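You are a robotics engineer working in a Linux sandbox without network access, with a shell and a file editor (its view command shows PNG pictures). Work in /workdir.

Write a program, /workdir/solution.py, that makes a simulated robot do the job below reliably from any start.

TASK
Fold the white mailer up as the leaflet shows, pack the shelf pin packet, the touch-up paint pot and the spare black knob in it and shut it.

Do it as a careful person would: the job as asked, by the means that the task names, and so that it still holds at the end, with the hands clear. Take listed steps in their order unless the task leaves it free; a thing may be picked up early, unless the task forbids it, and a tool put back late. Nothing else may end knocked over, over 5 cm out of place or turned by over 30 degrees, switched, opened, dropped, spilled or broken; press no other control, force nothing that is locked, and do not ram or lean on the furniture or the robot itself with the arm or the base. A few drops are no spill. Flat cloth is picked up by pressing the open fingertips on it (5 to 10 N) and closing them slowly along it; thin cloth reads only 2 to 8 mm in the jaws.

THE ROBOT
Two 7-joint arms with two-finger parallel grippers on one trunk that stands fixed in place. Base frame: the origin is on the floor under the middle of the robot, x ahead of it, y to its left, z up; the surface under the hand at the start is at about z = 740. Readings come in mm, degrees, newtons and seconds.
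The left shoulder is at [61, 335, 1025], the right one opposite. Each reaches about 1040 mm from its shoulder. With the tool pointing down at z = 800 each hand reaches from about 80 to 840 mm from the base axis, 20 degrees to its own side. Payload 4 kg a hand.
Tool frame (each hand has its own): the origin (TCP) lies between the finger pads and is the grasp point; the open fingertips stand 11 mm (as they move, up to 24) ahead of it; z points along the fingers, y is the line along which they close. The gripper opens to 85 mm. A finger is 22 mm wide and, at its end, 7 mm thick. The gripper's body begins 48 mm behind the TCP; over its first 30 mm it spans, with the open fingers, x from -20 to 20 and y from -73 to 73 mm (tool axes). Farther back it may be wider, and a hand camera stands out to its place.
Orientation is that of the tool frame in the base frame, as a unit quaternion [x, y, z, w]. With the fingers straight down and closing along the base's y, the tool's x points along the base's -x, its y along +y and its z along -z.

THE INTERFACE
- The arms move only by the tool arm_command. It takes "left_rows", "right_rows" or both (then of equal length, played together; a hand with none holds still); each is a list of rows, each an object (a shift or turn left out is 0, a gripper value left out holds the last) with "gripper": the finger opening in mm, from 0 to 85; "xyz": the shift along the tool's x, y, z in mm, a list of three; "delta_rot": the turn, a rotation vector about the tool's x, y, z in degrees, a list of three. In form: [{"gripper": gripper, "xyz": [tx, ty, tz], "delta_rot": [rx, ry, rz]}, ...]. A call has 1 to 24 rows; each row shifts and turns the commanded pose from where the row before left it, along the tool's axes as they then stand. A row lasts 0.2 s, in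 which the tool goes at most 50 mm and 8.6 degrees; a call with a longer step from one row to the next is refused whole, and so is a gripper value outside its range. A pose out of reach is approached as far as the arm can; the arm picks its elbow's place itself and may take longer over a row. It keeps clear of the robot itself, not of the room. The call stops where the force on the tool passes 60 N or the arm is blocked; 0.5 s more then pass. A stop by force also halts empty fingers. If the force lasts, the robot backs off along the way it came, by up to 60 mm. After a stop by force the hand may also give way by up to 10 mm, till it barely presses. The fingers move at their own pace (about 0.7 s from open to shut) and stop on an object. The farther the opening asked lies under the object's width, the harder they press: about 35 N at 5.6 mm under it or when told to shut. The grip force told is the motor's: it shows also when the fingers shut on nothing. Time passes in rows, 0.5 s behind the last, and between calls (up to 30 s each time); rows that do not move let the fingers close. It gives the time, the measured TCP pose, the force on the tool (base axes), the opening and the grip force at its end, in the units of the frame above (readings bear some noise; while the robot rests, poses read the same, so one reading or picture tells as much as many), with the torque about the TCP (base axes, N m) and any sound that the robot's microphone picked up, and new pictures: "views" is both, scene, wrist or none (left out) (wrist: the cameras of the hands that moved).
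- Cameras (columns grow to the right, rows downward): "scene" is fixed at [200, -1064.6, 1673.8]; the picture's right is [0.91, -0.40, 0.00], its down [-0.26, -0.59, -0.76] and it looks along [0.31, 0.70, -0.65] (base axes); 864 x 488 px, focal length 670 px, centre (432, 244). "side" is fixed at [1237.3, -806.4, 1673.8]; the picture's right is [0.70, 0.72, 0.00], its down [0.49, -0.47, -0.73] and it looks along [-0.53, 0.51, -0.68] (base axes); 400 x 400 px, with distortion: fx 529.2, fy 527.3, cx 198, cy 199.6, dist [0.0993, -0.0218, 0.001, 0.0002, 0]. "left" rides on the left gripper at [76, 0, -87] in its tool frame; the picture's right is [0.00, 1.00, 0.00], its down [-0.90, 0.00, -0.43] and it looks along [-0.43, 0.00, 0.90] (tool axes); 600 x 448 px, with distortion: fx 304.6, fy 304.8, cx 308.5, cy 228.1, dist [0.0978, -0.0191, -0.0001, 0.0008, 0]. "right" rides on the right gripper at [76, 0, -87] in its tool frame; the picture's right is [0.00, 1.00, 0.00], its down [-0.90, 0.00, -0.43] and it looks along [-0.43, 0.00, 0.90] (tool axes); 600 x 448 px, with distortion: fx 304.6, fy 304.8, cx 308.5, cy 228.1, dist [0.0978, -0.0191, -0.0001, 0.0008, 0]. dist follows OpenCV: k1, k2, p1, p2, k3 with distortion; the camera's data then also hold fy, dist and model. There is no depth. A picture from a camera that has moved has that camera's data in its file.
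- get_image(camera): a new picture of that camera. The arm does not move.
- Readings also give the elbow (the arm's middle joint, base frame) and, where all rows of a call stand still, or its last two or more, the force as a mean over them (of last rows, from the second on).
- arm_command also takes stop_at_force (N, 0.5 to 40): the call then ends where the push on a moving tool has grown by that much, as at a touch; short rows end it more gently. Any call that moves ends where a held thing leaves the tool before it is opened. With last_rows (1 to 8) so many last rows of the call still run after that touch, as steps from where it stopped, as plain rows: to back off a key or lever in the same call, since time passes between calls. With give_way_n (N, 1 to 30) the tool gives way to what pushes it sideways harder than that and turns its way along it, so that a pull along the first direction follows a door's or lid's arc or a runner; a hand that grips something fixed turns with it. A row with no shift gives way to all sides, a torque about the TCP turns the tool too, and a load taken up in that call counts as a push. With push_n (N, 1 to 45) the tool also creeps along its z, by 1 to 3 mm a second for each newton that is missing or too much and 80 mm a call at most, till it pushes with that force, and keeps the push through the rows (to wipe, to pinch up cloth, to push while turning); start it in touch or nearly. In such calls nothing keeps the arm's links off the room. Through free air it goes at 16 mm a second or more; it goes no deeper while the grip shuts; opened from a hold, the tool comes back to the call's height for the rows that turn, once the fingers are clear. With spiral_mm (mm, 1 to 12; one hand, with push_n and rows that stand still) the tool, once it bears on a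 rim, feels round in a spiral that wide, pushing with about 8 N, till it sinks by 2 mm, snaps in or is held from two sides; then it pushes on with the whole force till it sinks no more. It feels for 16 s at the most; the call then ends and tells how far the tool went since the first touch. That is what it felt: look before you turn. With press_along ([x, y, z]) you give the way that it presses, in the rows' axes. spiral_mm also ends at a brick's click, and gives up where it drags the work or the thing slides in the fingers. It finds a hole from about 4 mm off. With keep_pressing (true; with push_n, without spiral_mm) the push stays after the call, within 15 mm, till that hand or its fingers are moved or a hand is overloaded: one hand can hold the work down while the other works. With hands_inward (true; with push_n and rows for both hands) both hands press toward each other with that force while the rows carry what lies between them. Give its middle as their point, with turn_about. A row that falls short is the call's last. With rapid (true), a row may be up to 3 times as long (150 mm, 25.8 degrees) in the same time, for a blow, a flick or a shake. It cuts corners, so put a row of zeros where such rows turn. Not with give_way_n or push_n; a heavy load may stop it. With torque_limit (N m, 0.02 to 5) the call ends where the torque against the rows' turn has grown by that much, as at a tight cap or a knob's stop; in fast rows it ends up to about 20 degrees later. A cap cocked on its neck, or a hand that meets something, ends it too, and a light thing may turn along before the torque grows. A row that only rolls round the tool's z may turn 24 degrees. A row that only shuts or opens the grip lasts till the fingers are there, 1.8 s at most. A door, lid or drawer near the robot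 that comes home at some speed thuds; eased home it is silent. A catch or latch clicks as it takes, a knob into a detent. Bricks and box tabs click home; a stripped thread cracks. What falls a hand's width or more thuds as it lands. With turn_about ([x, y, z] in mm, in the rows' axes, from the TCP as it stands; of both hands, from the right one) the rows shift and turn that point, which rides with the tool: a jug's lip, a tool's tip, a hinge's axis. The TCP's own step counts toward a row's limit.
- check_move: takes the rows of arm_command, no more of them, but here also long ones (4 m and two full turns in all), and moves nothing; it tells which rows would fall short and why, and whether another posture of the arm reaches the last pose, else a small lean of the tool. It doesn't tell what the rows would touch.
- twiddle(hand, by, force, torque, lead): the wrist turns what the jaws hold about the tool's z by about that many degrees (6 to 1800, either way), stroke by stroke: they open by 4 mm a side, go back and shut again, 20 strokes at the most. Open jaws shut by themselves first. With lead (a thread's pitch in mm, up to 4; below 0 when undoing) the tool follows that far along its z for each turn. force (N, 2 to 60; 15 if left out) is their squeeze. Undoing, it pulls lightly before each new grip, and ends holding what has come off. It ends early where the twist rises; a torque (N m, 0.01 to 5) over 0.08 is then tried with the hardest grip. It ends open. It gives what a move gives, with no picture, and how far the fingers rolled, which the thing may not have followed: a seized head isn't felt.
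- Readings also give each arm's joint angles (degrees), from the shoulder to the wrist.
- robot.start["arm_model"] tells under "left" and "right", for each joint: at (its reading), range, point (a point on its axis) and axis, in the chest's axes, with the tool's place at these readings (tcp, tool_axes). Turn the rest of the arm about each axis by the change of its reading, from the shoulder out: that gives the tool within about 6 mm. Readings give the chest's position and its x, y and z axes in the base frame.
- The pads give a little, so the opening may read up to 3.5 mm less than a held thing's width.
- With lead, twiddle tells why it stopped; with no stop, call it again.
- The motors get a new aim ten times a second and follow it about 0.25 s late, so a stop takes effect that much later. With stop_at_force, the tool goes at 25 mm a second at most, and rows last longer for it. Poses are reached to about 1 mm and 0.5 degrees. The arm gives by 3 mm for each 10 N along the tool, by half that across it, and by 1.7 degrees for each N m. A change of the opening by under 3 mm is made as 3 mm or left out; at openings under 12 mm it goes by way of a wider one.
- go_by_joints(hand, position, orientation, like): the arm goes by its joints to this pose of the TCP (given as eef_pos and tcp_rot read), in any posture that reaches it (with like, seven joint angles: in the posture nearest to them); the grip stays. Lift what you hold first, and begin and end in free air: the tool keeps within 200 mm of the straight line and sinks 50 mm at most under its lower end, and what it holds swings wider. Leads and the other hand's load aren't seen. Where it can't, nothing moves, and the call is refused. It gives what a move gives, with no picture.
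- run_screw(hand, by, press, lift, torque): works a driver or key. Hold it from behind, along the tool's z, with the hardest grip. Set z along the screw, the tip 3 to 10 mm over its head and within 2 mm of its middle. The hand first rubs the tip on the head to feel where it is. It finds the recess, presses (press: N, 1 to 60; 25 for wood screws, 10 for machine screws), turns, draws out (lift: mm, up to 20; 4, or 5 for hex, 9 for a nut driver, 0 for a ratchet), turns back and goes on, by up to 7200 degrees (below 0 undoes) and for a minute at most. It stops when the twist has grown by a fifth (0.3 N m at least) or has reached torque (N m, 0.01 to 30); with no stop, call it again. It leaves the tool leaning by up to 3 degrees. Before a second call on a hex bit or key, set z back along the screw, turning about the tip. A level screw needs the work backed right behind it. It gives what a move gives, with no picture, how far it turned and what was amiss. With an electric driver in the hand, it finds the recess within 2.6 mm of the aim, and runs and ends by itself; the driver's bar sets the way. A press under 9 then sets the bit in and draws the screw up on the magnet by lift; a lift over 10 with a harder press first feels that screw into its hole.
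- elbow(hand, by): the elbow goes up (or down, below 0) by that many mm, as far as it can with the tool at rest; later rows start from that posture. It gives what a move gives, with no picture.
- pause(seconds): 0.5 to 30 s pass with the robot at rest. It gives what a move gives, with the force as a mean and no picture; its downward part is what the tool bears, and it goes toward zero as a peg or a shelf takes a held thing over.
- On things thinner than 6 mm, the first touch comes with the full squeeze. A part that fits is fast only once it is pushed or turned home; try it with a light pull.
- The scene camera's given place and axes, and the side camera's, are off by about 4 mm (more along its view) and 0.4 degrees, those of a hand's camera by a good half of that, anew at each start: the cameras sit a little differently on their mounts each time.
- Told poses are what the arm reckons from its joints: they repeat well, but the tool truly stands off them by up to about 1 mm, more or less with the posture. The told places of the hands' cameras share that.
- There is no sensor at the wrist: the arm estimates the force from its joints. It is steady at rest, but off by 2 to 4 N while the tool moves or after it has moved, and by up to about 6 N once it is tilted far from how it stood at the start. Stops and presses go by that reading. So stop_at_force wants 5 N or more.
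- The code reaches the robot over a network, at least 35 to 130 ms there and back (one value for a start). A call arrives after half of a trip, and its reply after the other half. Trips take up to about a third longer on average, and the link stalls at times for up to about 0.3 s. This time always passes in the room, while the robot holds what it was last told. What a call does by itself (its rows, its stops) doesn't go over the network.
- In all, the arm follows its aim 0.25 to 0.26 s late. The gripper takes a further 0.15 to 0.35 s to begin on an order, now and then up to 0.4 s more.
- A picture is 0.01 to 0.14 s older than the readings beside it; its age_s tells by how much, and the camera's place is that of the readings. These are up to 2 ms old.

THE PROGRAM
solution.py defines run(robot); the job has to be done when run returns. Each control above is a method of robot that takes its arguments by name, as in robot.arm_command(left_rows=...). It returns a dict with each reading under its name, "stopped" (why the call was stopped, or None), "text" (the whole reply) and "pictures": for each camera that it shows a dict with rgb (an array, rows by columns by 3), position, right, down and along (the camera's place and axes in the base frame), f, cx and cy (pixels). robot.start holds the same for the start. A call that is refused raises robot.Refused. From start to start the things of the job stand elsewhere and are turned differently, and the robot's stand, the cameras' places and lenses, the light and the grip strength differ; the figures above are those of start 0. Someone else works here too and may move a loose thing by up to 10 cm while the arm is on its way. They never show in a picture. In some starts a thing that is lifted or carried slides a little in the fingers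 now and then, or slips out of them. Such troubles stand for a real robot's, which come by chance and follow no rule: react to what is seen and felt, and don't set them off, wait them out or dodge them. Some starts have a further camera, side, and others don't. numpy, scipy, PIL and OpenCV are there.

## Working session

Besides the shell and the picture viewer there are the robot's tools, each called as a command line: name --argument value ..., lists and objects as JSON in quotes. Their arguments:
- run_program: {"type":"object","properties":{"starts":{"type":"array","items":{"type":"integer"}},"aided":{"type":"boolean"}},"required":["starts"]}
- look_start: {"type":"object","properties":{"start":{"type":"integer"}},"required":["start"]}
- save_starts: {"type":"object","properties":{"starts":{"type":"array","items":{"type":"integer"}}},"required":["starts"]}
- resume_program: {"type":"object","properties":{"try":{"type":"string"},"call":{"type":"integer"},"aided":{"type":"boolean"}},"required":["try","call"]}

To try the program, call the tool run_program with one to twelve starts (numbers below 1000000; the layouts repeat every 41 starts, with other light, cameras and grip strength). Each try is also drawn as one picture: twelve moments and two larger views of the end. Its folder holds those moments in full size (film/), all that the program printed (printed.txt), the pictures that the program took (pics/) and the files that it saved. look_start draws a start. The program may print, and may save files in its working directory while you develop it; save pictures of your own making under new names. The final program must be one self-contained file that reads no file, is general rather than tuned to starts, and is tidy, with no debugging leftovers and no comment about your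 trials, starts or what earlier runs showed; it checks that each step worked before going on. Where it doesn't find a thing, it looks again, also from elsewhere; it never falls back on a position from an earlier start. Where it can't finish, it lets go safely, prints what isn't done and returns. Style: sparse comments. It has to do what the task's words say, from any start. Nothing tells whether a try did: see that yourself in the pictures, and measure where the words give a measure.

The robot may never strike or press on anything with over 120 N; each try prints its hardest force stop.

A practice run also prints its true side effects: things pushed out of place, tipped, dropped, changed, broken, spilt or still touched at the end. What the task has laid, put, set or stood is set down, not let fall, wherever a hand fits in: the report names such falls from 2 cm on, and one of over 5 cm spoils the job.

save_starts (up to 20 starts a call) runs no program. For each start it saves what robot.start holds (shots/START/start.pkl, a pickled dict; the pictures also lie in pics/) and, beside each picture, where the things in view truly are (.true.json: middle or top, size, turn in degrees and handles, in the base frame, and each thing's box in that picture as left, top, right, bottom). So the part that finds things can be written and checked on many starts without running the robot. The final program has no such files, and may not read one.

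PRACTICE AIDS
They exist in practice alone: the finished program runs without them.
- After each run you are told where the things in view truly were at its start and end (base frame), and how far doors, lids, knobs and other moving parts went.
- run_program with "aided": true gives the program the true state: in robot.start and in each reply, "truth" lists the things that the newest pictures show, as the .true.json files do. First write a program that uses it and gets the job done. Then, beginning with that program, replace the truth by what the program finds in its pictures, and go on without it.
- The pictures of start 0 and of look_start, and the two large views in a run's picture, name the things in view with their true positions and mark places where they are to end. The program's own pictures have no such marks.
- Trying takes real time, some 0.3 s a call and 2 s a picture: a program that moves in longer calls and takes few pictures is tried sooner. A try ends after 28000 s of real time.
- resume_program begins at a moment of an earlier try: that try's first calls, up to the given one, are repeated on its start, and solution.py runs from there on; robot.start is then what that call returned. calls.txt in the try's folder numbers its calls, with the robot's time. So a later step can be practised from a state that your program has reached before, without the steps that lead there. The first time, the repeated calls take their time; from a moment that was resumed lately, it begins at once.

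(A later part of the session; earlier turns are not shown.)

run_program --starts '[1043]' --aided true

```text
start 1043: the program ran to its end; ended at 291 s after 135 calls; force stops 0; side effects: none; picture: runs/140_start1043/film.png
truly, at the start (base frame, mm): white mailer middle [561.0, -133.0, 741.0], turned -61.0 degrees; shelf pin packet middle [654.0, 114.0, 750.0], turned -67.0 degrees; white mailer inside top [564.0, -131.0, 743.0], turned -61.0 degrees; touch-up paint pot middle [441.0, 112.0, 755.0], turned 32.0 degrees; spare black knob middle [588.0, 77.0, 752.0], turned 115.0 degrees; white mailer right front ear middle [541.0, -270.0, 741.0], turned to -0.0 degrees (shut 90.0, open 0.0); white mailer front wall middle [486.0, -175.0, 741.0], turned to 0.0 degrees (shut 90.0, open 0.0); white mailer right outer wall middle [619.0, -236.0, 741.0], turned to -0.0 degrees (shut 90.0, open 0.0); white mailer right wall top middle [635.0, -265.0, 741.0], turned to 0.0 degrees (shut 90.0, open 0.0); white mailer left inner wall middle [471.0, 27.0, 741.0], turned to 0.0 degrees (shut 90.0, open 0.0); white mailer right inner wall middle [650.0, -293.0, 741.0], turned to 0.0 degrees (shut 90.0, open 0.0); white mailer left front ear middle [433.0, -79.0, 741.0], turned to -0.0 degrees (shut 90.0, open 0.0); white mailer left wall top middle [487.0, -1.0, 741.0], turned to 0.0 degrees (shut 90.0, open 0.0); white mailer left back ear middle [581.0, 4.0, 741.0], turned to 0.0 degrees (shut 90.0, open 0.0); white mailer left lid wing middle [662.0, 37.0, 741.0], turned to 0.0 degrees (shut 90.0, open 0.0); white mailer right back ear middle [688.0, -187.0, 741.0], turned to 0.0 degrees (shut 90.0, open 0.0)
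truly, at the end (base frame, mm): white mailer middle [561.0, -133.0, 742.0], turned -61.0 degrees; shelf pin packet middle [628.0, 97.0, 750.0], turned -67.0 degrees; white mailer inside top [564.0, -131.0, 743.0], turned -61.0 degrees; touch-up paint pot middle [430.0, 102.0, 755.0], turned 28.0 degrees; spare black knob middle [521.0, 100.0, 752.0], turned 117.0 degrees; green cloth middle [576.0, -649.0, 741.0], its own corners [[415.0, -839.0, 741.0], [720.0, -837.0, 741.0], [727.0, -472.0, 741.0], [421.0, -474.0, 741.0]], 100% lying open; white mailer right front ear middle [541.0, -270.0, 742.0], turned to 0.0 degrees (shut 90.0, open 0.0); white mailer right inner wall middle [650.0, -293.0, 742.0], turned to -0.0 degrees (shut 90.0, open 0.0); white mailer right wall top middle [635.0, -265.0, 742.0], turned to -0.0 degrees (shut 90.0, open 0.0)
truly, parts that move: white mailer right front ear turns from 90 (shut) to 0 (open) degrees: -0 at the start, -0 to -0 on the way, 0 at the end; white mailer front wall turns from 90 (shut) to 0 (open) degrees: 0 at the start, 0 to 0 on the way, 0 at the end; white mailer right outer wall turns from 90 (shut) to 0 (open) degrees: -0 at the start, -0 to -0 on the way, 0 at the end; white mailer right wall top turns from 90 (shut) to 0 (open) degrees: 0 at the start, 0 to 0 on the way, -0 at the end; white mailer left inner wall turns from 90 (shut) to 0 (open) degrees: 0 at the start, 0 to 0 on the way, 0 at the end; white mailer right inner wall turns from 90 (shut) to 0 (open) degrees: 0 at the start, 0 to 0 on the way, -0 at the end; white mailer left front ear turns from 90 (shut) to 0 (open) degrees: -0 at the start, -0 to -0 on the way, 0 at the end; white mailer left wall top turns from 90 (shut) to 0 (open) degrees: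 0 at the start, -0.1 to 0 on the way, -0 at the end
```

```bash
cd /workdir && cut -c1-200 runs/140_*/log.txt; ./B; diff solution.py tmp/solution_136.py
```

```text
#16 survey near 380 562,-133,-61 q0.98 | err [ 1.1 -0.5  0.3] 
    {'shelf pin packet': array([656., 114.]), 'paint pot': array([443., 110.]), 'black knob': array([589.,  76.])}
#26 shelf pin packet [654.5 113. ] lean 0 bearing 382 room 43 arm 636 width 52.5
   set aside shelf pin packet
    now [670.  98.] [True, False, False]
   MOVED paint pot 107 [442.5 110. ]
TROUBLE paint pot the fingers landed on something beside the paint pot
#60 black knob [590.  77.] lean 0 bearing 60 room 22 arm 592 width 30.1
   set aside black knob
    now [434.   34.5] [True, False, False]
#81 shelf pin packet [672.   98.5] lean 0 bearing 114 room 65 arm 657 width 36.0
   set aside shelf pin packet
    now [629.  96.] [True, False, False]
#102 paint pot [480.   95.5] lean 0 bearing 90 room 32 arm 486 width 35.3
   set aside paint pot
    now [431.  101.5] [True, False]
#124 black knob [434.5  35.5] lean 0 bearing 90 room 31 arm 483 width 29.7
   set aside black knob
    now [521.  99.] [True, False, False]
DONE
unused globals {'rim', 'run'}
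unread attrs set()
unknown self attrs set()
1673 solution.py
705,706c705,706
<         hidden = (self.inside < 0) & (y < self.left) | (self.inside > 0) & (brown < 0.5) & (card < 0.5)
<         taken = hidden & (x > self.near + 330)
---
>         beyond = (self.inside < 0) & (x > self.near + 330)
>         taken = (self.inside > 0) & (brown < 0.5) & (card < 0.5) & (x > self.near + 330) | beyond
1416c1416
<         return min(np.min(gaps), REACH + 22 - arm, 5 * (REACH + 18 - arm), arm - 270)
---
>         return min(np.min(gaps), REACH + 22 - arm, arm - 270)
1419c1419
<         """The roomiest hold; a thing that is too far off or too hemmed in for the usual lean gets another."""
---
>         """The roomiest hold; a thing too far off for the usual lean gets a flatter one."""
1430c1430
<             return min(self.room(hold, thing.origin, bearing), 20) - 0.01 * abs(roll - 450) - 15 * (hold.lean != rest.lean)
---
>             return min(self.room(hold, thing.origin, bearing), 20) - 0.01 * abs(roll - 450) - 0.6 * hold.lean
1432,1433c1432,1433
<         leans = rest.lean, 0, 38
<         return max(((Hold(name, rest, width, lean), bearing) for bearing, width in ways for lean in leans), key=merit)
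---
>         return max(((Hold(name, rest, width, lean), bearing) for bearing, width in ways for lean in (rest.lean, 38)),
>                    key=merit)
1499c1499
<             raise Failed(f'the {name} had to be brought into the open first')
---
>             raise Failed(f'the {name} had to be brought nearer first')
```

run_program --starts '[1037,1048,1049,1050,1051,1052,1053,1054,1055,1056,1057,1058]'

```text
start 1037: the program ran to its end; ended at 1191 s after 460 calls; force stops 0; side effects: none; picture: runs/141_start1037/film.png
truly, at the start (base frame, mm): white mailer middle [473.0, -111.0, 741.0], turned -79.0 degrees; shelf pin packet middle [476.0, 164.0, 750.0], turned 8.0 degrees; white mailer inside top [477.0, -110.0, 743.0], turned -79.0 degrees; touch-up paint pot middle [380.0, 191.0, 755.0], turned -66.0 degrees; spare black knob middle [709.0, 188.0, 752.0], turned -57.0 degrees; white mailer front wall middle [389.0, -127.0, 741.0], turned to 0.0 degrees (shut 90.0, open 0.0); white mailer right front ear middle [410.0, -234.0, 741.0], turned to -0.0 degrees (shut 90.0, open 0.0); white mailer right outer wall middle [495.0, -227.0, 741.0], turned to -0.0 degrees (shut 90.0, open 0.0); white mailer right wall top middle [501.0, -259.0, 741.0], turned to 0.0 degrees (shut 90.0, open 0.0); white mailer back wall middle [558.0, -95.0, 741.0], turned to -0.0 degrees (shut 90.0, open 0.0); white mailer left inner wall middle [439.0, 69.0, 741.0], turned to 0.0 degrees (shut 90.0, open 0.0); white mailer left front ear middle [369.0, -18.0, 741.0], turned to -0.0 degrees (shut 90.0, open 0.0); white mailer right back ear middle [576.0, -203.0, 741.0], turned to 0.0 degrees (shut 90.0, open 0.0); white mailer right inner wall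 middle [507.0, -291.0, 741.0], turned to 0.0 degrees (shut 90.0, open 0.0); white mailer left outer wall middle [451.0, 5.0, 741.0], turned to -0.0 degrees (shut 90.0, open 0.0); white mailer left wall top middle [445.0, 37.0, 741.0], turned to 0.0 degrees (shut 90.0, open 0.0)
truly, at the end (base frame, mm): white mailer middle [475.0, -76.0, 741.0], turned 180.0 degrees; shelf pin packet middle [475.0, -101.0, 753.0], turned 89.0 degrees; white mailer inside top [475.0, -80.0, 743.0], turned 180.0 degrees; touch-up paint pot middle [501.0, -55.0, 758.0], turned -67.0 degrees; spare black knob middle [447.0, -55.0, 755.0], turned -58.0 degrees; green cloth middle [526.0, -549.0, 741.0], its own corners [[365.0, -739.0, 741.0], [670.0, -738.0, 741.0], [676.0, -373.0, 741.0], [371.0, -374.0, 741.0]], 100% lying open; stain bottle middle [543.0, -797.0, 773.0], turned -90.0 degrees; roller sleeve middle [625.0, -797.0, 778.0], turned 90.0 degrees; filler tub middle [455.0, -797.0, 761.0], turned -90.0 degrees
truly, parts that move: white mailer front wall turns from 90 (shut) to 0 (open) degrees: 0 at the start, 0 to 150.8 on the way, 89.4 at the end; white mailer right front ear turns from 90 (shut) to 0 (open) degrees: -0 at the start, -44.5 to 156.6 on the way, 89.5 at the end; white mailer right outer wall turns from 90 (shut) to 0 (open) degrees: -0 at the start, -0.2 to 90.5 on the way, 89.5 at the end; white mailer right wall top turns from 90 (shut) to 0 (open) degrees: 0 at the start, 0 to 98.7 on the way, 90.4 at the end; white mailer back wall turns from 90 (shut) to 0 (open) degrees: -0 at the start, -0.1 to 148.7 on the way, 90.9 at the end; white mailer left inner wall turns from 90 (shut) to 0 (open) degrees: 0 at the start, 0 to 109.2 on the way, 88.7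 at the end; white mailer left front ear turns from 90 (shut) to 0 (open) degrees: -0 at the start, -44.5 to 161.3 on the way, 89.5 at the end; white mailer right back ear turns from 90 (shut) to 0 (open) degrees: 0 at the start, -30.3 to 158.9 on the way, 89.5 at the end
The mailer is folded, packed and shut.

start 1048: the program ran to its end; ended at 1216 s after 482 calls; force stops 0; side effects: none; picture: runs/141_start1048/film.png
truly, at the start (base frame, mm): white mailer middle [514.0, -261.0, 742.0], turned -92.0 degrees; shelf pin packet middle [682.0, 26.0, 750.0], turned 121.0 degrees; white mailer inside top [518.0, -262.0, 743.0], turned -92.0 degrees; touch-up paint pot middle [382.0, 34.0, 755.0], turned 27.0 degrees; spare black knob middle [600.0, 1.0, 752.0], turned 35.0 degrees; white mailer front wall middle [428.0, -258.0, 742.0], turned to 0.0 degrees (shut 90.0, open 0.0); white mailer left inner wall middle [522.0, -78.0, 742.0], turned to -0.0 degrees (shut 90.0, open 0.0); white mailer right front ear middle [425.0, -368.0, 742.0], turned to 0.0 degrees (shut 90.0, open 0.0); white mailer right outer wall middle [509.0, -379.0, 742.0], turned to 0.7 degrees (shut 90.0, open 0.0); white mailer left wall top middle [520.0, -111.0, 742.0], turned to -0.0 degrees (shut 90.0, open 0.0); white mailer right wall top middle [508.0, -412.0, 742.0], turned to 0.4 degrees (shut 90.0, open 0.0); white mailer back wall middle [600.0, -265.0, 742.0], turned to -0.0 degrees (shut 90.0, open 0.0); white mailer left front ear middle [434.0, -148.0, 742.0], turned to 0.1 degrees (shut 90.0, open 0.0); white mailer left outer wall middle [519.0, -143.0, 742.0], turned to 0.1 degrees (shut 90.0, open 0.0); white mailer right back ear middle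 [594.0, -375.0, 742.0], turned to -0.0 degrees (shut 90.0, open 0.0); white mailer right inner wall middle [506.0, -444.0, 743.0], turned to 0.3 degrees (shut 90.0, open 0.0)
truly, at the end (base frame, mm): white mailer middle [467.0, -77.0, 741.0], turned -179.0 degrees; shelf pin packet middle [466.0, -104.0, 753.0], turned 1.0 degrees; white mailer inside top [467.0, -81.0, 743.0], turned -179.0 degrees; touch-up paint pot middle [491.0, -59.0, 758.0], turned 27.0 degrees; spare black knob middle [439.0, -58.0, 755.0], turned 36.0 degrees; green cloth middle [526.0, -649.0, 741.0], its own corners [[365.0, -839.0, 741.0], [670.0, -837.0, 741.0], [677.0, -472.0, 741.0], [371.0, -474.0, 741.0]], 100% lying open
truly, parts that move: white mailer front wall turns from 90 (shut) to 0 (open) degrees: 0 at the start, 0 to 149.9 on the way, 89.5 at the end; white mailer left inner wall turns from 90 (shut) to 0 (open) degrees: -0 at the start, -0 to 109 on the way, 91.5 at the end; white mailer right front ear turns from 90 (shut) to 0 (open) degrees: 0 at the start, -40.9 to 156.7 on the way, 89.5 at the end; white mailer right outer wall turns from 90 (shut) to 0 (open) degrees: 0.7 at the start, -0.2 to 90.5 on the way, 89.5 at the end; white mailer left wall top turns from 90 (shut) to 0 (open) degrees: -0 at the start, -0 to 91.4 on the way, 87.8 at the end; white mailer right wall top turns from 90 (shut) to 0 (open) degrees: 0.4 at the start, 0.1 to 99.1 on the way, 90.9 at the end; white mailer back wall turns from 90 (shut) to 0 (open) degrees: -0 at the start, -0.2 to 152.9 on the way, 90.9 at the end; white mailer left front ear turns from 90 (shut) to 0 (open) degrees: 0.1 at the start, -40.9 to 150.6 on the way, 89.5 at the end
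The mailer is folded, packed and shut.

start 1049: the program ran to its end; ended at 1215 s after 476 calls; force stops 0; side effects: none; picture: runs/141_start1049/film.png
truly, at the start (base frame, mm): white mailer middle [579.0, -116.0, 741.0], turned -139.0 degrees; shelf pin packet middle [449.0, 45.0, 750.0], turned 35.0 degrees; white mailer inside top [581.0, -119.0, 743.0], turned -139.0 degrees; touch-up paint pot middle [431.0, 115.0, 755.0], turned 157.0 degrees; spare black knob middle [605.0, 122.0, 752.0], turned -113.0 degrees; white mailer left front ear middle [606.0, 20.0, 741.0], turned to -0.0 degrees (shut 90.0, open 0.0); white mailer front wall middle [522.0, -52.0, 741.0], turned to 0.0 degrees (shut 90.0, open 0.0); white mailer left wall top middle [692.0, -17.0, 741.0], turned to 0.0 degrees (shut 90.0, open 0.0); white mailer left outer wall middle [668.0, -39.0, 741.0], turned to -0.0 degrees (shut 90.0, open 0.0); white mailer left inner wall middle [717.0, 4.0, 741.0], turned to 0.0 degrees (shut 90.0, open 0.0); white mailer right inner wall middle [441.0, -237.0, 741.0], turned to 0.0 degrees (shut 90.0, open 0.0); white mailer right wall top middle [465.0, -216.0, 741.0], turned to 0.0 degrees (shut 90.0, open 0.0); white mailer right outer wall middle [490.0, -194.0, 741.0], turned to -0.0 degrees (shut 90.0, open 0.0); white mailer right back ear middle [552.0, -252.0, 741.0], turned to 0.0 degrees (shut 90.0, open 0.0); white mailer right front ear middle [440.0, -125.0, 741.0], turned to -0.0 degrees (shut 90.0, open 0.0); white mailer right lid wing middle [617.0, -310.0, 741.0], turned to 0.0 degrees (shut 90.0, open 0.0)
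truly, at the end (base frame, mm): white mailer middle [526.0, -33.0, 741.0], turned -180.0 degrees; shelf pin packet middle [527.0, -58.0, 753.0], turned 0.0 degrees; white mailer inside top [526.0, -37.0, 743.0], turned -180.0 degrees; touch-up paint pot middle [552.0, -13.0, 758.0], turned 156.0 degrees; spare black knob middle [499.0, -14.0, 755.0], turned -114.0 degrees; green cloth middle [576.0, -599.0, 741.0], its own corners [[415.0, -789.0, 741.0], [720.0, -787.0, 741.0], [727.0, -422.0, 741.0], [421.0, -424.0, 741.0]], 100% lying open
truly, parts that move: white mailer left front ear turns from 90 (shut) to 0 (open) degrees: -0 at the start, -38.2 to 162.5 on the way, 89.5 at the end; white mailer front wall turns from 90 (shut) to 0 (open) degrees: 0 at the start, 0 to 149.3 on the way, 89.5 at the end; white mailer left wall top turns from 90 (shut) to 0 (open) degrees: 0 at the start, -0.1 to 96.8 on the way, 89.6 at the end; white mailer left outer wall turns from 90 (shut) to 0 (open) degrees: -0 at the start, -0 to 90.6 on the way, 89.5 at the end; white mailer left inner wall turns from 90 (shut) to 0 (open) degrees: 0 at the start, 0 to 109.4 on the way, 89.7 at the end; white mailer right inner wall turns from 90 (shut) to 0 (open) degrees: 0 at the start, 0 to 109.2 on the way, 88.3 at the end; white mailer right wall top turns from 90 (shut) to 0 (open) degrees: 0 at the start, 0 to 99.2 on the way, 91 at the end; white mailer right outer wall turns from 90 (shut) to 0 (open) degrees: -0 at the start, -1.2 to 90.5 on the way, 89.5 at the end
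The mailer is folded, packed and shut.

start 1050: the program ran to its end; ended at 1277 s after 518 calls; force stops 0; side effects: none; picture: runs/141_start1050/film.png
truly, at the start (base frame, mm): white mailer middle [516.0, -168.0, 742.0], turned -85.0 degrees; shelf pin packet middle [547.0, 129.0, 750.0], turned -7.0 degrees; white mailer inside top [520.0, -168.0, 743.0], turned -85.0 degrees; touch-up paint pot middle [580.0, 201.0, 755.0], turned 55.0 degrees; spare black knob middle [632.0, 109.0, 752.0], turned 118.0 degrees; white mailer right outer wall middle [526.0, -286.0, 742.0], turned to 0.7 degrees (shut 90.0, open 0.0); white mailer right wall top middle [529.0, -319.0, 742.0], turned to 0.5 degrees (shut 90.0, open 0.0); white mailer right back ear middle [610.0, -270.0, 742.0], turned to -0.0 degrees (shut 90.0, open 0.0); white mailer right inner wall middle [532.0, -351.0, 743.0], turned to 0.4 degrees (shut 90.0, open 0.0); white mailer right front ear middle [441.0, -285.0, 742.0], turned to -0.0 degrees (shut 90.0, open 0.0); white mailer back wall middle [602.0, -161.0, 742.0], turned to -0.0 degrees (shut 90.0, open 0.0); white mailer right lid wing middle [695.0, -251.0, 741.0], turned to 0.0 degrees (shut 90.0, open 0.0); white mailer front wall middle [430.0, -176.0, 742.0], turned to 0.0 degrees (shut 90.0, open 0.0); white mailer lid middle [686.0, -153.0, 741.0], turned to 0.0 degrees (shut 90.0, open 0.0); white mailer left back ear middle [590.0, -51.0, 742.0], turned to -0.0 degrees (shut 90.0, open 0.0); white mailer left outer wall middle [505.0, -51.0, 742.0], turned to 0.2 degrees (shut 90.0, open 0.0)
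truly, at the end (base frame, mm): white mailer middle [505.0, -59.0, 741.0], turned -179.0 degrees; shelf pin packet middle [502.0, -84.0, 753.0], turned 1.0 degrees; white mailer inside top [505.0, -63.0, 743.0], turned -179.0 degrees; touch-up paint pot middle [531.0, -39.0, 758.0], turned 57.0 degrees; spare black knob middle [477.0, -39.0, 755.0], turned 119.0 degrees; green cloth middle [576.0, -549.0, 741.0], its own corners [[415.0, -739.0, 741.0], [720.0, -738.0, 741.0], [726.0, -373.0, 741.0], [422.0, -374.0, 741.0]], 100% lying open; filler tub middle [505.0, -797.0, 761.0], turned -90.0 degrees; stain bottle middle [593.0, -797.0, 773.0], turned -90.0 degrees; roller sleeve middle [675.0, -797.0, 778.0], turned 90.0 degrees
truly, parts that move: white mailer right outer wall turns from 90 (shut) to 0 (open) degrees: 0.7 at the start, -0.3 to 90.5 on the way, 89.5 at the end; white mailer right wall top turns from 90 (shut) to 0 (open) degrees: 0.5 at the start, 0.1 to 98.8 on the way, 91.6 at the end; white mailer right back ear turns from 90 (shut) to 0 (open) degrees: -0 at the start, -63.1 to 158 on the way, 89.5 at the end; white mailer right inner wall turns from 90 (shut) to 0 (open) degrees: 0.4 at the start, 0.2 to 109.1 on the way, 87.7 at the end; white mailer right front ear turns from 90 (shut) to 0 (open) degrees: -0 at the start, -44.1 to 159.3 on the way, 89.5 at the end; white mailer back wall turns from 90 (shut) to 0 (open) degrees: -0 at the start, -0.2 to 157.5 on the way, 90.9 at the end; white mailer right lid wing turns from 90 (shut) to 0 (open) degrees: 0 at the start, -15.4 to 160.9 on the way, 94.7 at the end; white mailer front wall turns from 90 (shut) to 0 (open) degrees: 0 at the start, 0 to 150.7 on the way, 89.6 at the end
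While trying to pack the paint pot: the paint pot is not between the fingers
The mailer is folded, packed and shut.

start 1051: the program ran to its end; ended at 1123 s after 437 calls; force stops 0; side effects: none; picture: runs/141_start1051/film.png
truly, at the start (base frame, mm): white mailer middle [592.0, -59.0, 741.0], turned 155.0 degrees; shelf pin packet middle [749.0, 85.0, 750.0], turned -4.0 degrees; white mailer inside top [591.0, -62.0, 743.0], turned 155.0 degrees; touch-up paint pot middle [448.0, 144.0, 755.0], turned -48.0 degrees; spare black knob middle [517.0, 142.0, 752.0], turned 58.0 degrees; white mailer back wall middle [556.0, -137.0, 741.0], turned to -0.0 degrees (shut 90.0, open 0.0); white mailer lid middle [521.0, -213.0, 741.0], turned to -0.0 degrees (shut 90.0, open 0.0); white mailer right back ear middle [457.0, -89.0, 741.0], turned to 0.0 degrees (shut 90.0, open 0.0); white mailer right lid wing middle [431.0, -172.0, 741.0], turned to 0.0 degrees (shut 90.0, open 0.0); white mailer left back ear middle [656.0, -182.0, 741.0], turned to 0.0 degrees (shut 90.0, open 0.0); white mailer right outer wall middle [485.0, -9.0, 741.0], turned to -0.0 degrees (shut 90.0, open 0.0); white mailer left lid wing middle [610.0, -256.0, 741.0], turned to 0.0 degrees (shut 90.0, open 0.0); white mailer tuck flap middle [487.0, -286.0, 741.0], turned to -0.0 degrees (shut 90.0, open 0.0); white mailer right front ear middle [528.0, 64.0, 741.0], turned to -0.0 degrees (shut 90.0, open 0.0); white mailer right wall top middle [455.0, 5.0, 741.0], turned to 0.0 degrees (shut 90.0, open 0.0); white mailer left outer wall middle [699.0, -108.0, 741.0], turned to -0.0 degrees (shut 90.0, open 0.0)
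truly, at the end (base frame, mm): white mailer middle [509.0, -51.0, 741.0], turned 180.0 degrees; shelf pin packet middle [509.0, -78.0, 753.0], turned -1.0 degrees; white mailer inside top [509.0, -55.0, 743.0], turned 180.0 degrees; touch-up paint pot middle [535.0, -30.0, 758.0], turned 11.0 degrees; spare black knob middle [478.0, -32.0, 755.0], turned 60.0 degrees; green cloth middle [576.0, -599.0, 741.0], its own corners [[415.0, -789.0, 741.0], [720.0, -788.0, 741.0], [726.0, -423.0, 741.0], [421.0, -424.0, 741.0]], 100% lying open
truly, parts that move: white mailer back wall turns from 90 (shut) to 0 (open) degrees: -0 at the start, -0 to 153.6 on the way, 90.9 at the end; white mailer lid turns from 90 (shut) to 0 (open) degrees: -0 at the start, -4.2 to 91.5 on the way, 91.5 at the end; white mailer right back ear turns from 90 (shut) to 0 (open) degrees: 0 at the start, -50 to 161 on the way, 89.5 at the end; white mailer right lid wing turns from 90 (shut) to 0 (open) degrees: 0 at the start, -15.3 to 160.8 on the way, 94.7 at the end; white mailer left back ear turns from 90 (shut) to 0 (open) degrees: 0 at the start, -50 to 161.4 on the way, 89.5 at the end; white mailer right outer wall turns from 90 (shut) to 0 (open) degrees: -0 at the start, -1 to 90.5 on the way, 89.5 at the end; white mailer left lid wing turns from 90 (shut) to 0 (open) degrees: 0 at the start, -15.8 to 159.5 on the way, 94.3 at the end; white mailer tuck flap turns from 90 (shut) to 0 (open) degrees: -0 at the start, -0.4 to 112.5 on the way, 88.1 at the end
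The mailer is folded, packed and shut.

start 1052: the program ran to its end; ended at 1159 s after 452 calls; force stops 0; side effects: none; picture: runs/141_start1052/film.png
truly, at the start (base frame, mm): white mailer middle [521.0, -154.0, 741.0], turned -93.0 degrees; shelf pin packet middle [658.0, 115.0, 750.0], turned -10.0 degrees; white mailer inside top [525.0, -154.0, 743.0], turned -93.0 degrees; touch-up paint pot middle [490.0, 136.0, 755.0], turned 85.0 degrees; spare black knob middle [584.0, 87.0, 752.0], turned 58.0 degrees; white mailer right outer wall middle [514.0, -272.0, 741.0], turned to -0.0 degrees (shut 90.0, open 0.0); white mailer front wall middle [436.0, -149.0, 741.0], turned to 0.0 degrees (shut 90.0, open 0.0); white mailer right front ear middle [430.0, -259.0, 741.0], turned to -0.0 degrees (shut 90.0, open 0.0); white mailer right wall top middle [512.0, -305.0, 741.0], turned to 0.0 degrees (shut 90.0, open 0.0); white mailer back wall middle [607.0, -159.0, 741.0], turned to -0.0 degrees (shut 90.0, open 0.0); white mailer right back ear middle [599.0, -269.0, 741.0], turned to 0.0 degrees (shut 90.0, open 0.0); white mailer right inner wall middle [510.0, -337.0, 741.0], turned to 0.0 degrees (shut 90.0, open 0.0); white mailer left outer wall middle [528.0, -36.0, 741.0], turned to -0.0 degrees (shut 90.0, open 0.0); white mailer left inner wall middle [532.0, 29.0, 741.0], turned to 0.0 degrees (shut 90.0, open 0.0); white mailer left front ear middle [443.0, -40.0, 741.0], turned to -0.0 degrees (shut 90.0, open 0.0); white mailer left back ear middle [612.0, -50.0, 741.0], turned to 0.0 degrees (shut 90.0, open 0.0)
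truly, at the end (base frame, mm): white mailer middle [508.0, -51.0, 741.0], turned 180.0 degrees; shelf pin packet middle [506.0, -76.0, 753.0], turned -1.0 degrees; white mailer inside top [508.0, -55.0, 743.0], turned 180.0 degrees; touch-up paint pot middle [533.0, -31.0, 758.0], turned 85.0 degrees; spare black knob middle [480.0, -30.0, 755.0], turned 58.0 degrees; green cloth middle [576.0, -599.0, 741.0], its own corners [[415.0, -789.0, 741.0], [720.0, -787.0, 741.0], [726.0, -422.0, 741.0], [421.0, -425.0, 741.0]], 100% lying open
truly, parts that move: white mailer right outer wall turns from 90 (shut) to 0 (open) degrees: -0 at the start, -1 to 90.5 on the way, 89.5 at the end; white mailer front wall turns from 90 (shut) to 0 (open) degrees: 0 at the start, 0 to 150.3 on the way, 89.4 at the end; white mailer right front ear turns from 90 (shut) to 0 (open) degrees: -0 at the start, -42.3 to 150.8 on the way, 89.5 at the end; white mailer right wall top turns from 90 (shut) to 0 (open) degrees: 0 at the start, 0 to 99.1 on the way, 91.7 at the end; white mailer back wall turns from 90 (shut) to 0 (open) degrees: -0 at the start, -0 to 153.8 on the way, 90.9 at the end; white mailer right back ear turns from 90 (shut) to 0 (open) degrees: 0 at the start, -50.8 to 162.9 on the way, 89.5 at the end; white mailer right inner wall turns from 90 (shut) to 0 (open) degrees: 0 at the start, 0 to 109 on the way, 87.6 at the end; white mailer left outer wall turns from 90 (shut) to 0 (open) degrees: -0 at the start, -0 to 90.5 on the way, 89.5 at the end
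The mailer is folded, packed and shut.

start 1053: the program ran to its end; ended at 1174 s after 471 calls; force stops 0; side effects: none; picture: runs/141_start1053/film.png
truly, at the start (base frame, mm): white mailer middle [577.0, -229.0, 742.0], turned 157.0 degrees; shelf pin packet middle [391.0, 90.0, 750.0], turned 15.0 degrees; white mailer inside top [576.0, -232.0, 743.0], turned 157.0 degrees; touch-up paint pot middle [574.0, 28.0, 755.0], turned -142.0 degrees; spare black knob middle [414.0, 6.0, 752.0], turned 18.0 degrees; white mailer right back ear middle [443.0, -265.0, 742.0], turned to -0.0 degrees (shut 90.0, open 0.0); white mailer right outer wall middle [468.0, -183.0, 742.0], turned to -0.0 degrees (shut 90.0, open 0.0); white mailer back wall middle [544.0, -308.0, 742.0], turned to 0.2 degrees (shut 90.0, open 0.0); white mailer right wall top middle [438.0, -171.0, 742.0], turned to 0.0 degrees (shut 90.0, open 0.0); white mailer right lid wing middle [420.0, -349.0, 742.0], turned to -0.0 degrees (shut 90.0, open 0.0); white mailer right inner wall middle [408.0, -158.0, 742.0], turned to 0.0 degrees (shut 90.0, open 0.0); white mailer lid middle [511.0, -386.0, 742.0], turned to 0.4 degrees (shut 90.0, open 0.0); white mailer right front ear middle [508.0, -108.0, 742.0], turned to 0.0 degrees (shut 90.0, open 0.0); white mailer front wall middle [610.0, -150.0, 742.0], turned to 0.0 degrees (shut 90.0, open 0.0); white mailer left back ear middle [646.0, -349.0, 742.0], turned to -0.0 degrees (shut 90.0, open 0.0); white mailer tuck flap middle [480.0, -460.0, 743.0], turned to 0.0 degrees (shut 90.0, open 0.0)
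truly, at the end (base frame, mm): white mailer middle [468.0, -74.0, 741.0], turned 180.0 degrees; shelf pin packet middle [469.0, -98.0, 753.0], turned 1.0 degrees; white mailer inside top [468.0, -78.0, 743.0], turned 180.0 degrees; touch-up paint pot middle [492.0, -53.0, 758.0], turned -141.0 degrees; spare black knob middle [439.0, -54.0, 755.0], turned 19.0 degrees; green cloth middle [526.0, -649.0, 741.0], its own corners [[365.0, -839.0, 741.0], [670.0, -837.0, 741.0], [677.0, -472.0, 741.0], [372.0, -474.0, 741.0]], 100% lying open
truly, parts that move: white mailer right back ear turns from 90 (shut) to 0 (open) degrees: -0 at the start, -44.3 to 162.7 on the way, 89.5 at the end; white mailer right outer wall turns from 90 (shut) to 0 (open) degrees: -0 at the start, -0.8 to 90.5 on the way, 89.5 at the end; white mailer back wall turns from 90 (shut) to 0 (open) degrees: 0.2 at the start, -0.1 to 152 on the way, 90.9 at the end; white mailer right wall top turns from 90 (shut) to 0 (open) degrees: 0 at the start, 0 to 99.1 on the way, 92 at the end; white mailer right lid wing turns from 90 (shut) to 0 (open) degrees: -0 at the start, -15 to 165 on the way, 96.5 at the end; white mailer right inner wall turns from 90 (shut) to 0 (open) degrees: 0 at the start, 0 to 109.4 on the way, 87.3 at the end; white mailer lid turns from 90 (shut) to 0 (open) degrees: 0.4 at the start, -4.3 to 91.5 on the way, 91.5 at the end; white mailer right front ear turns from 90 (shut) to 0 (open) degrees: 0 at the start, -40.7 to 157.5 on the way, 89.5 at the end
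The mailer is folded, packed and shut.

start 1054: the program ran to its end; ended at 1210 s after 479 calls; force stops 0; side effects: none; picture: runs/141_start1054/film.png
truly, at the start (base frame, mm): white mailer middle [491.0, -42.0, 741.0], turned -84.0 degrees; shelf pin packet middle [659.0, 163.0, 750.0], turned -171.0 degrees; white mailer inside top [495.0, -42.0, 743.0], turned -84.0 degrees; touch-up paint pot middle [411.0, 229.0, 755.0], turned 10.0 degrees; spare black knob middle [523.0, 223.0, 752.0], turned -173.0 degrees; white mailer left inner wall middle [471.0, 140.0, 741.0], turned to 0.0 degrees (shut 90.0, open 0.0); white mailer left wall top middle [475.0, 108.0, 741.0], turned to 0.0 degrees (shut 90.0, open 0.0); white mailer front wall middle [405.0, -51.0, 741.0], turned to 0.0 degrees (shut 90.0, open 0.0); white mailer right front ear middle [418.0, -161.0, 741.0], turned to -0.0 degrees (shut 90.0, open 0.0); white mailer right outer wall middle [503.0, -160.0, 741.0], turned to -0.0 degrees (shut 90.0, open 0.0); white mailer left back ear middle [563.0, 76.0, 741.0], turned to 0.0 degrees (shut 90.0, open 0.0); white mailer right wall top middle [506.0, -192.0, 741.0], turned to 0.0 degrees (shut 90.0, open 0.0); white mailer left outer wall middle [478.0, 75.0, 741.0], turned to -0.0 degrees (shut 90.0, open 0.0); white mailer back wall middle [576.0, -33.0, 741.0], turned to -0.0 degrees (shut 90.0, open 0.0); white mailer right inner wall middle [510.0, -225.0, 741.0], turned to 0.0 degrees (shut 90.0, open 0.0); white mailer right back ear middle [586.0, -143.0, 741.0], turned to 0.0 degrees (shut 90.0, open 0.0)
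truly, at the end (base frame, mm): white mailer middle [470.0, -75.0, 741.0], turned 180.0 degrees; shelf pin packet middle [470.0, -100.0, 753.0], turned -180.0 degrees; white mailer inside top [470.0, -79.0, 743.0], turned 180.0 degrees; touch-up paint pot middle [494.0, -53.0, 758.0], turned 9.0 degrees; spare black knob middle [441.0, -55.0, 755.0], turned -173.0 degrees; green cloth middle [526.0, -499.0, 741.0], its own corners [[365.0, -689.0, 741.0], [670.0, -688.0, 741.0], [676.0, -323.0, 741.0], [372.0, -324.0, 741.0]], 100% lying open; stain bottle middle [543.0, -747.0, 773.0], turned -90.0 degrees; roller sleeve middle [625.0, -747.0, 778.0], turned 90.0 degrees; filler tub middle [455.0, -747.0, 761.0], turned -90.0 degrees
truly, parts that move: white mailer left inner wall turns from 90 (shut) to 0 (open) degrees: 0 at the start, 0 to 109.7 on the way, 90 at the end; white mailer left wall top turns from 90 (shut) to 0 (open) degrees: 0 at the start, 0 to 94.4 on the way, 89.3 at the end; white mailer front wall turns from 90 (shut) to 0 (open) degrees: 0 at the start, 0 to 150.6 on the way, 89.5 at the end; white mailer right front ear turns from 90 (shut) to 0 (open) degrees: -0 at the start, -43.7 to 152.1 on the way, 89.5 at the end; white mailer right outer wall turns from 90 (shut) to 0 (open) degrees: -0 at the start, -0.3 to 90.5 on the way, 89.5 at the end; white mailer left back ear turns from 90 (shut) to 0 (open) degrees: 0 at the start, -10.9 to 153.4 on the way, 89.5 at the end; white mailer right wall top turns from 90 (shut) to 0 (open) degrees: 0 at the start, 0 to 99.2 on the way, 91.3 at the end; white mailer left outer wall turns from 90 (shut) to 0 (open) degrees: -0 at the start, -0 to 90.6 on the way, 89.5 at the end
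The mailer is folded, packed and shut.

start 1055: the program ran to its end; ended at 1196 s after 465 calls; force stops 0; side effects: none; picture: runs/141_start1055/film.png
truly, at the start (base frame, mm): white mailer middle [572.0, -114.0, 741.0], turned -72.0 degrees; shelf pin packet middle [595.0, 147.0, 750.0], turned 168.0 degrees; white mailer inside top [576.0, -113.0, 743.0], turned -72.0 degrees; touch-up paint pot middle [428.0, 121.0, 755.0], turned 80.0 degrees; spare black knob middle [788.0, 84.0, 752.0], turned 23.0 degrees; white mailer right front ear middle [525.0, -245.0, 741.0], turned to -0.0 degrees (shut 90.0, open 0.0); white mailer front wall middle [491.0, -140.0, 741.0], turned to 0.0 degrees (shut 90.0, open 0.0); white mailer right outer wall middle [608.0, -226.0, 741.0], turned to -0.0 degrees (shut 90.0, open 0.0); white mailer right wall top middle [618.0, -258.0, 741.0], turned to 0.0 degrees (shut 90.0, open 0.0); white mailer right inner wall middle [628.0, -288.0, 741.0], turned to 0.0 degrees (shut 90.0, open 0.0); white mailer left front ear middle [458.0, -35.0, 741.0], turned to -0.0 degrees (shut 90.0, open 0.0); white mailer right back ear middle [686.0, -193.0, 741.0], turned to 0.0 degrees (shut 90.0, open 0.0); white mailer back wall middle [654.0, -88.0, 741.0], turned to -0.0 degrees (shut 90.0, open 0.0); white mailer left outer wall middle [536.0, -2.0, 741.0], turned to -0.0 degrees (shut 90.0, open 0.0); white mailer left wall top middle [526.0, 30.0, 741.0], turned to 0.0 degrees (shut 90.0, open 0.0); white mailer left inner wall middle [516.0, 60.0, 741.0], turned to 0.0 degrees (shut 90.0, open 0.0)
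truly, at the end (base frame, mm): white mailer middle [522.0, -42.0, 741.0], turned -180.0 degrees; shelf pin packet middle [522.0, -65.0, 753.0], turned -180.0 degrees; white mailer inside top [522.0, -46.0, 743.0], turned -180.0 degrees; touch-up paint pot middle [548.0, -19.0, 758.0], turned 80.0 degrees; spare black knob middle [495.0, -20.0, 755.0], turned -52.0 degrees; green cloth middle [576.0, -549.0, 741.0], its own corners [[415.0, -739.0, 741.0], [720.0, -738.0, 741.0], [726.0, -373.0, 741.0], [422.0, -374.0, 741.0]], 100% lying open; filler tub middle [505.0, -797.0, 761.0], turned -90.0 degrees; stain bottle middle [593.0, -797.0, 773.0], turned -90.0 degrees; roller sleeve middle [675.0, -797.0, 778.0], turned 90.0 degrees
truly, parts that move: white mailer right front ear turns from 90 (shut) to 0 (open) degrees: -0 at the start, -46.3 to 153 on the way, 89.5 at the end; white mailer front wall turns from 90 (shut) to 0 (open) degrees: 0 at the start, 0 to 151.3 on the way, 89.5 at the end; white mailer right outer wall turns from 90 (shut) to 0 (open) degrees: -0 at the start, -0.2 to 90.5 on the way, 89.5 at the end; white mailer right wall top turns from 90 (shut) to 0 (open) degrees: 0 at the start, -0.5 to 99.3 on the way, 90.2 at the end; white mailer right inner wall turns from 90 (shut) to 0 (open) degrees: 0 at the start, 0 to 109.6 on the way, 89.1 at the end; white mailer left front ear turns from 90 (shut) to 0 (open) degrees: -0 at the start, -46.3 to 157 on the way, 89.5 at the end; white mailer right back ear turns from 90 (shut) to 0 (open) degrees: 0 at the start, -27.8 to 158.6 on the way, 89.5 at the end; white mailer back wall turns from 90 (shut) to 0 (open) degrees: -0 at the start, -0.3 to 148 on the way, 90.9 at the end
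The mailer is folded, packed and shut.

start 1056: the program ran to its end; ended at 1245 s after 506 calls; force stops 0; side effects: none; picture: runs/141_start1056/film.png
truly, at the start (base frame, mm): white mailer middle [540.0, -304.0, 742.0], turned -170.0 degrees; shelf pin packet middle [598.0, 39.0, 750.0], turned 113.0 degrees; white mailer inside top [541.0, -308.0, 743.0], turned -170.0 degrees; touch-up paint pot middle [512.0, -121.0, 755.0], turned 61.0 degrees; spare black knob middle [678.0, -31.0, 752.0], turned -165.0 degrees; white mailer right outer wall middle [424.0, -325.0, 742.0], turned to 0.0 degrees (shut 90.0, open 0.0); white mailer right wall top middle [392.0, -331.0, 742.0], turned to -0.0 degrees (shut 90.0, open 0.0); white mailer right front ear middle [417.0, -240.0, 742.0], turned to -0.0 degrees (shut 90.0, open 0.0); white mailer right inner wall middle [360.0, -336.0, 742.0], turned to -0.0 degrees (shut 90.0, open 0.0); white mailer right back ear middle [447.0, -407.0, 742.0], turned to -0.0 degrees (shut 90.0, open 0.0); white mailer front wall middle [525.0, -220.0, 742.0], turned to 0.0 degrees (shut 90.0, open 0.0); white mailer back wall middle [555.0, -389.0, 742.0], turned to 0.3 degrees (shut 90.0, open 0.0); white mailer right lid wing middle [473.0, -490.0, 743.0], turned to 0.1 degrees (shut 90.0, open 0.0); white mailer lid middle [570.0, -472.0, 743.0], turned to 0.3 degrees (shut 90.0, open 0.0); white mailer left outer wall middle [657.0, -284.0, 742.0], turned to 0.3 degrees (shut 90.0, open 0.0); white mailer left front ear middle [634.0, -202.0, 742.0], turned to 0.1 degrees (shut 90.0, open 0.0)
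truly, at the end (base frame, mm): white mailer middle [492.0, -68.0, 741.0], turned -180.0 degrees; shelf pin packet middle [495.0, -94.0, 753.0], turned 90.0 degrees; white mailer inside top [492.0, -72.0, 743.0], turned -180.0 degrees; touch-up paint pot middle [517.0, -50.0, 758.0], turned 61.0 degrees; spare black knob middle [462.0, -48.0, 755.0], turned -166.0 degrees; green cloth middle [576.0, -699.0, 741.0], its own corners [[415.0, -889.0, 741.0], [720.0, -887.0, 741.0], [727.0, -522.0, 741.0], [422.0, -524.0, 741.0]], 100% lying open
truly, parts that move: white mailer right outer wall turns from 90 (shut) to 0 (open) degrees: 0 at the start, -0.2 to 90.5 on the way, 89.5 at the end; white mailer right wall top turns from 90 (shut) to 0 (open) degrees: -0 at the start, -0.6 to 99.3 on the way, 92.3 at the end; white mailer right front ear turns from 90 (shut) to 0 (open) degrees: -0 at the start, -42.7 to 159.7 on the way, 89.5 at the end; white mailer right inner wall turns from 90 (shut) to 0 (open) degrees: -0 at the start, -0 to 108.7 on the way, 87 at the end; white mailer right back ear turns from 90 (shut) to 0 (open) degrees: -0 at the start, -43 to 156.6 on the way, 89.5 at the end; white mailer front wall turns from 90 (shut) to 0 (open) degrees: 0 at the start, -0.3 to 150.4 on the way, 89.5 at the end; white mailer back wall turns from 90 (shut) to 0 (open) degrees: 0.3 at the start, -0.2 to 151.7 on the way, 90.9 at the end; white mailer right lid wing turns from 90 (shut) to 0 (open) degrees: 0.1 at the start, -15.8 to 163.3 on the way, 96.6 at the end
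While trying to pack the shelf pin packet: the shelf pin packet is not between the fingers
The mailer is folded, packed and shut.

start 1057: the program ran to its end; ended at 1166 s after 478 calls; force stops 0; side effects: none; picture: runs/141_start1057/film.png
truly, at the start (base frame, mm): white mailer middle [613.0, -28.0, 741.0], turned 173.0 degrees; shelf pin packet middle [514.0, 141.0, 750.0], turned -25.0 degrees; white mailer inside top [612.0, -32.0, 743.0], turned 173.0 degrees; touch-up paint pot middle [435.0, 207.0, 755.0], turned -25.0 degrees; spare black knob middle [653.0, 172.0, 752.0], turned 140.0 degrees; white mailer right lid wing middle [494.0, -186.0, 741.0], turned to 0.0 degrees (shut 90.0, open 0.0); white mailer lid middle [592.0, -198.0, 741.0], turned to -0.0 degrees (shut 90.0, open 0.0); white mailer right back ear middle [494.0, -99.0, 741.0], turned to 0.0 degrees (shut 90.0, open 0.0); white mailer tuck flap middle [583.0, -278.0, 741.0], turned to -0.0 degrees (shut 90.0, open 0.0); white mailer back wall middle [602.0, -114.0, 741.0], turned to -0.0 degrees (shut 90.0, open 0.0); white mailer right outer wall middle [496.0, -14.0, 741.0], turned to -0.0 degrees (shut 90.0, open 0.0); white mailer left lid wing middle [690.0, -210.0, 741.0], turned to 0.0 degrees (shut 90.0, open 0.0); white mailer right wall top middle [463.0, -10.0, 741.0], turned to 0.0 degrees (shut 90.0, open 0.0); white mailer right inner wall middle [431.0, -6.0, 741.0], turned to 0.0 degrees (shut 90.0, open 0.0); white mailer left back ear middle [712.0, -126.0, 741.0], turned to 0.0 degrees (shut 90.0, open 0.0); white mailer right front ear middle [514.0, 69.0, 741.0], turned to -0.0 degrees (shut 90.0, open 0.0)
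truly, at the end (base frame, mm): white mailer middle [507.0, -54.0, 741.0], turned 180.0 degrees; shelf pin packet middle [505.0, -78.0, 753.0], turned 91.0 degrees; white mailer inside top [507.0, -58.0, 743.0], turned 180.0 degrees; touch-up paint pot middle [534.0, -34.0, 758.0], turned -25.0 degrees; spare black knob middle [480.0, -35.0, 755.0], turned 140.0 degrees; green cloth middle [576.0, -499.0, 741.0], its own corners [[415.0, -689.0, 741.0], [720.0, -687.0, 741.0], [725.0, -322.0, 741.0], [421.0, -326.0, 741.0]], 100% lying open; filler tub middle [505.0, -747.0, 761.0], turned -90.0 degrees; stain bottle middle [593.0, -747.0, 773.0], turned -90.0 degrees
truly, parts that move: white mailer right lid wing turns from 90 (shut) to 0 (open) degrees: 0 at the start, -15.5 to 162 on the way, 95.5 at the end; white mailer lid turns from 90 (shut) to 0 (open) degrees: -0 at the start, -4.8 to 91.5 on the way, 91.5 at the end; white mailer right back ear turns from 90 (shut) to 0 (open) degrees: 0 at the start, -46.4 to 155.3 on the way, 89.5 at the end; white mailer tuck flap turns from 90 (shut) to 0 (open) degrees: -0 at the start, -0.7 to 115.4 on the way, 88.1 at the end; white mailer back wall turns from 90 (shut) to 0 (open) degrees: -0 at the start, -0 to 152.6 on the way, 90.9 at the end; white mailer right outer wall turns from 90 (shut) to 0 (open) degrees: -0 at the start, -0.3 to 90.5 on the way, 89.5 at the end; white mailer left lid wing turns from 90 (shut) to 0 (open) degrees: 0 at the start, -15.5 to 156.8 on the way, 92 at the end; white mailer right wall top turns from 90 (shut) to 0 (open) degrees: 0 at the start, 0 to 99.3 on the way, 91.5 at the end
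The mailer is folded, packed and shut.

start 1058: the program ran to its end; ended at 1053 s after 440 calls; force stops 0; side effects: none; picture: runs/141_start1058/film.png
truly, at the start (base frame, mm): white mailer middle [518.0, -203.0, 742.0], turned -135.0 degrees; shelf pin packet middle [682.0, 18.0, 750.0], turned -165.0 degrees; white mailer inside top [521.0, -206.0, 744.0], turned -135.0 degrees; touch-up paint pot middle [531.0, 161.0, 755.0], turned 120.0 degrees; spare black knob middle [682.0, 165.0, 752.0], turned 179.0 degrees; white mailer right outer wall middle [435.0, -287.0, 742.0], turned to -0.2 degrees (shut 90.0, open 0.0); white mailer right wall top middle [412.0, -310.0, 743.0], turned to -0.0 degrees (shut 90.0, open 0.0); white mailer right back ear middle [501.0, -341.0, 743.0], turned to -0.0 degrees (shut 90.0, open 0.0); white mailer right inner wall middle [389.0, -333.0, 743.0], turned to -0.0 degrees (shut 90.0, open 0.0); white mailer right front ear middle [381.0, -221.0, 742.0], turned to -0.0 degrees (shut 90.0, open 0.0); white mailer back wall middle [579.0, -264.0, 742.0], turned to 0.3 degrees (shut 90.0, open 0.0); white mailer front wall middle [458.0, -143.0, 742.0], turned to 0.1 degrees (shut 90.0, open 0.0); white mailer left front ear middle [536.0, -66.0, 742.0], turned to 0.3 degrees (shut 90.0, open 0.0); white mailer right lid wing middle [570.0, -394.0, 743.0], turned to 0.1 degrees (shut 90.0, open 0.0); white mailer lid middle [639.0, -323.0, 743.0], turned to 0.0 degrees (shut 90.0, open 0.0); white mailer left inner wall middle [648.0, -73.0, 742.0], turned to 0.0 degrees (shut 90.0, open 0.0)
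truly, at the end (base frame, mm): white mailer middle [504.0, -195.0, 741.0], turned 90.0 degrees; shelf pin packet middle [429.0, 197.0, 750.0], turned -165.0 degrees; white mailer inside top [500.0, -195.0, 743.0], turned 90.0 degrees; touch-up paint pot middle [531.0, 161.0, 755.0], turned 120.0 degrees; spare black knob middle [682.0, 165.0, 752.0], turned 179.0 degrees; white mailer left lid wing middle [454.0, -294.0, 856.0], turned to -1.2 degrees (shut 90.0, open 0.0); green cloth middle [577.0, -548.0, 741.0], its own corners [[414.0, -737.0, 741.0], [720.0, -737.0, 741.0], [727.0, -374.0, 741.0], [426.0, -375.0, 741.0]], 100% lying open; white mailer tuck flap middle [467.0, -195.0, 935.0], turned to 0.1 degrees (shut 90.0, open 0.0); white mailer left wall top middle [504.0, -280.0, 800.0], turned to 90.6 degrees (shut 90.0, open 0.0); white mailer left outer wall middle [504.0, -284.0, 771.0], turned to 89.5 degrees (shut 90.0, open 0.0); white mailer left front ear middle [535.0, -280.0, 770.0], turned to 89.5 degrees (shut 90.0, open 0.0); white mailer left inner wall middle [504.0, -277.0, 771.0], turned to 88.7 degrees (shut 90.0, open 0.0); white mailer left back ear middle [472.0, -280.0, 770.0], turned to 89.5 degrees (shut 90.0, open 0.0); white mailer lid middle [455.0, -195.0, 855.0], turned to 9.3 degrees (shut 90.0, open 0.0); filler tub middle [505.0, -797.0, 761.0], turned -90.0 degrees; stain bottle middle [593.0, -797.0, 773.0], turned -90.0 degrees
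truly, parts that move: white mailer right outer wall turns from 90 (shut) to 0 (open) degrees: -0.2 at the start, -0.3 to 6.4 on the way, 0.1 at the end; white mailer right wall top turns from 90 (shut) to 0 (open) degrees: -0 at the start, -0.7 to 3 on the way, 0.9 at the end; white mailer right back ear turns from 90 (shut) to 0 (open) degrees: -0 at the start, -27.8 to 154.6 on the way, 91 at the end; white mailer right inner wall turns from 90 (shut) to 0 (open) degrees: -0 at the start, -0 to 2.5 on the way, 1 at the end; white mailer right front ear turns from 90 (shut) to 0 (open) degrees: -0 at the start, -42.1 to 152.4 on the way, 82.3 at the end; white mailer back wall turns from 90 (shut) to 0 (open) degrees: 0.3 at the start, -0.2 to 147.9 on the way, 89.3 at the end; white mailer front wall turns from 90 (shut) to 0 (open) degrees: 0.1 at the start, 0 to 150.2 on the way, 90.3 at the end; white mailer left front ear turns from 90 (shut) to 0 (open) degrees: 0.3 at the start, -42.1 to 161.6 on the way, 89.5 at the end
While trying to lock the side wall on the left: the card is not between the fingers
While trying to lock the side wall on the left: the card is not between the fingers
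While trying to lock the side wall on the left: the card is not between the fingers
While trying to lock the side wall on the left: the card is not between the fingers
While trying to lock the side wall on the left: the card is not between the fingers
Stopped: five tries to lock the side wall on the left did not hold. Not done: lock the side wall on the left, fold the lid wing on the left, fold the lid wing on the right, turn the box, pack the shelf pin packet, pack the paint pot, pack the black knob, shut the lid
```

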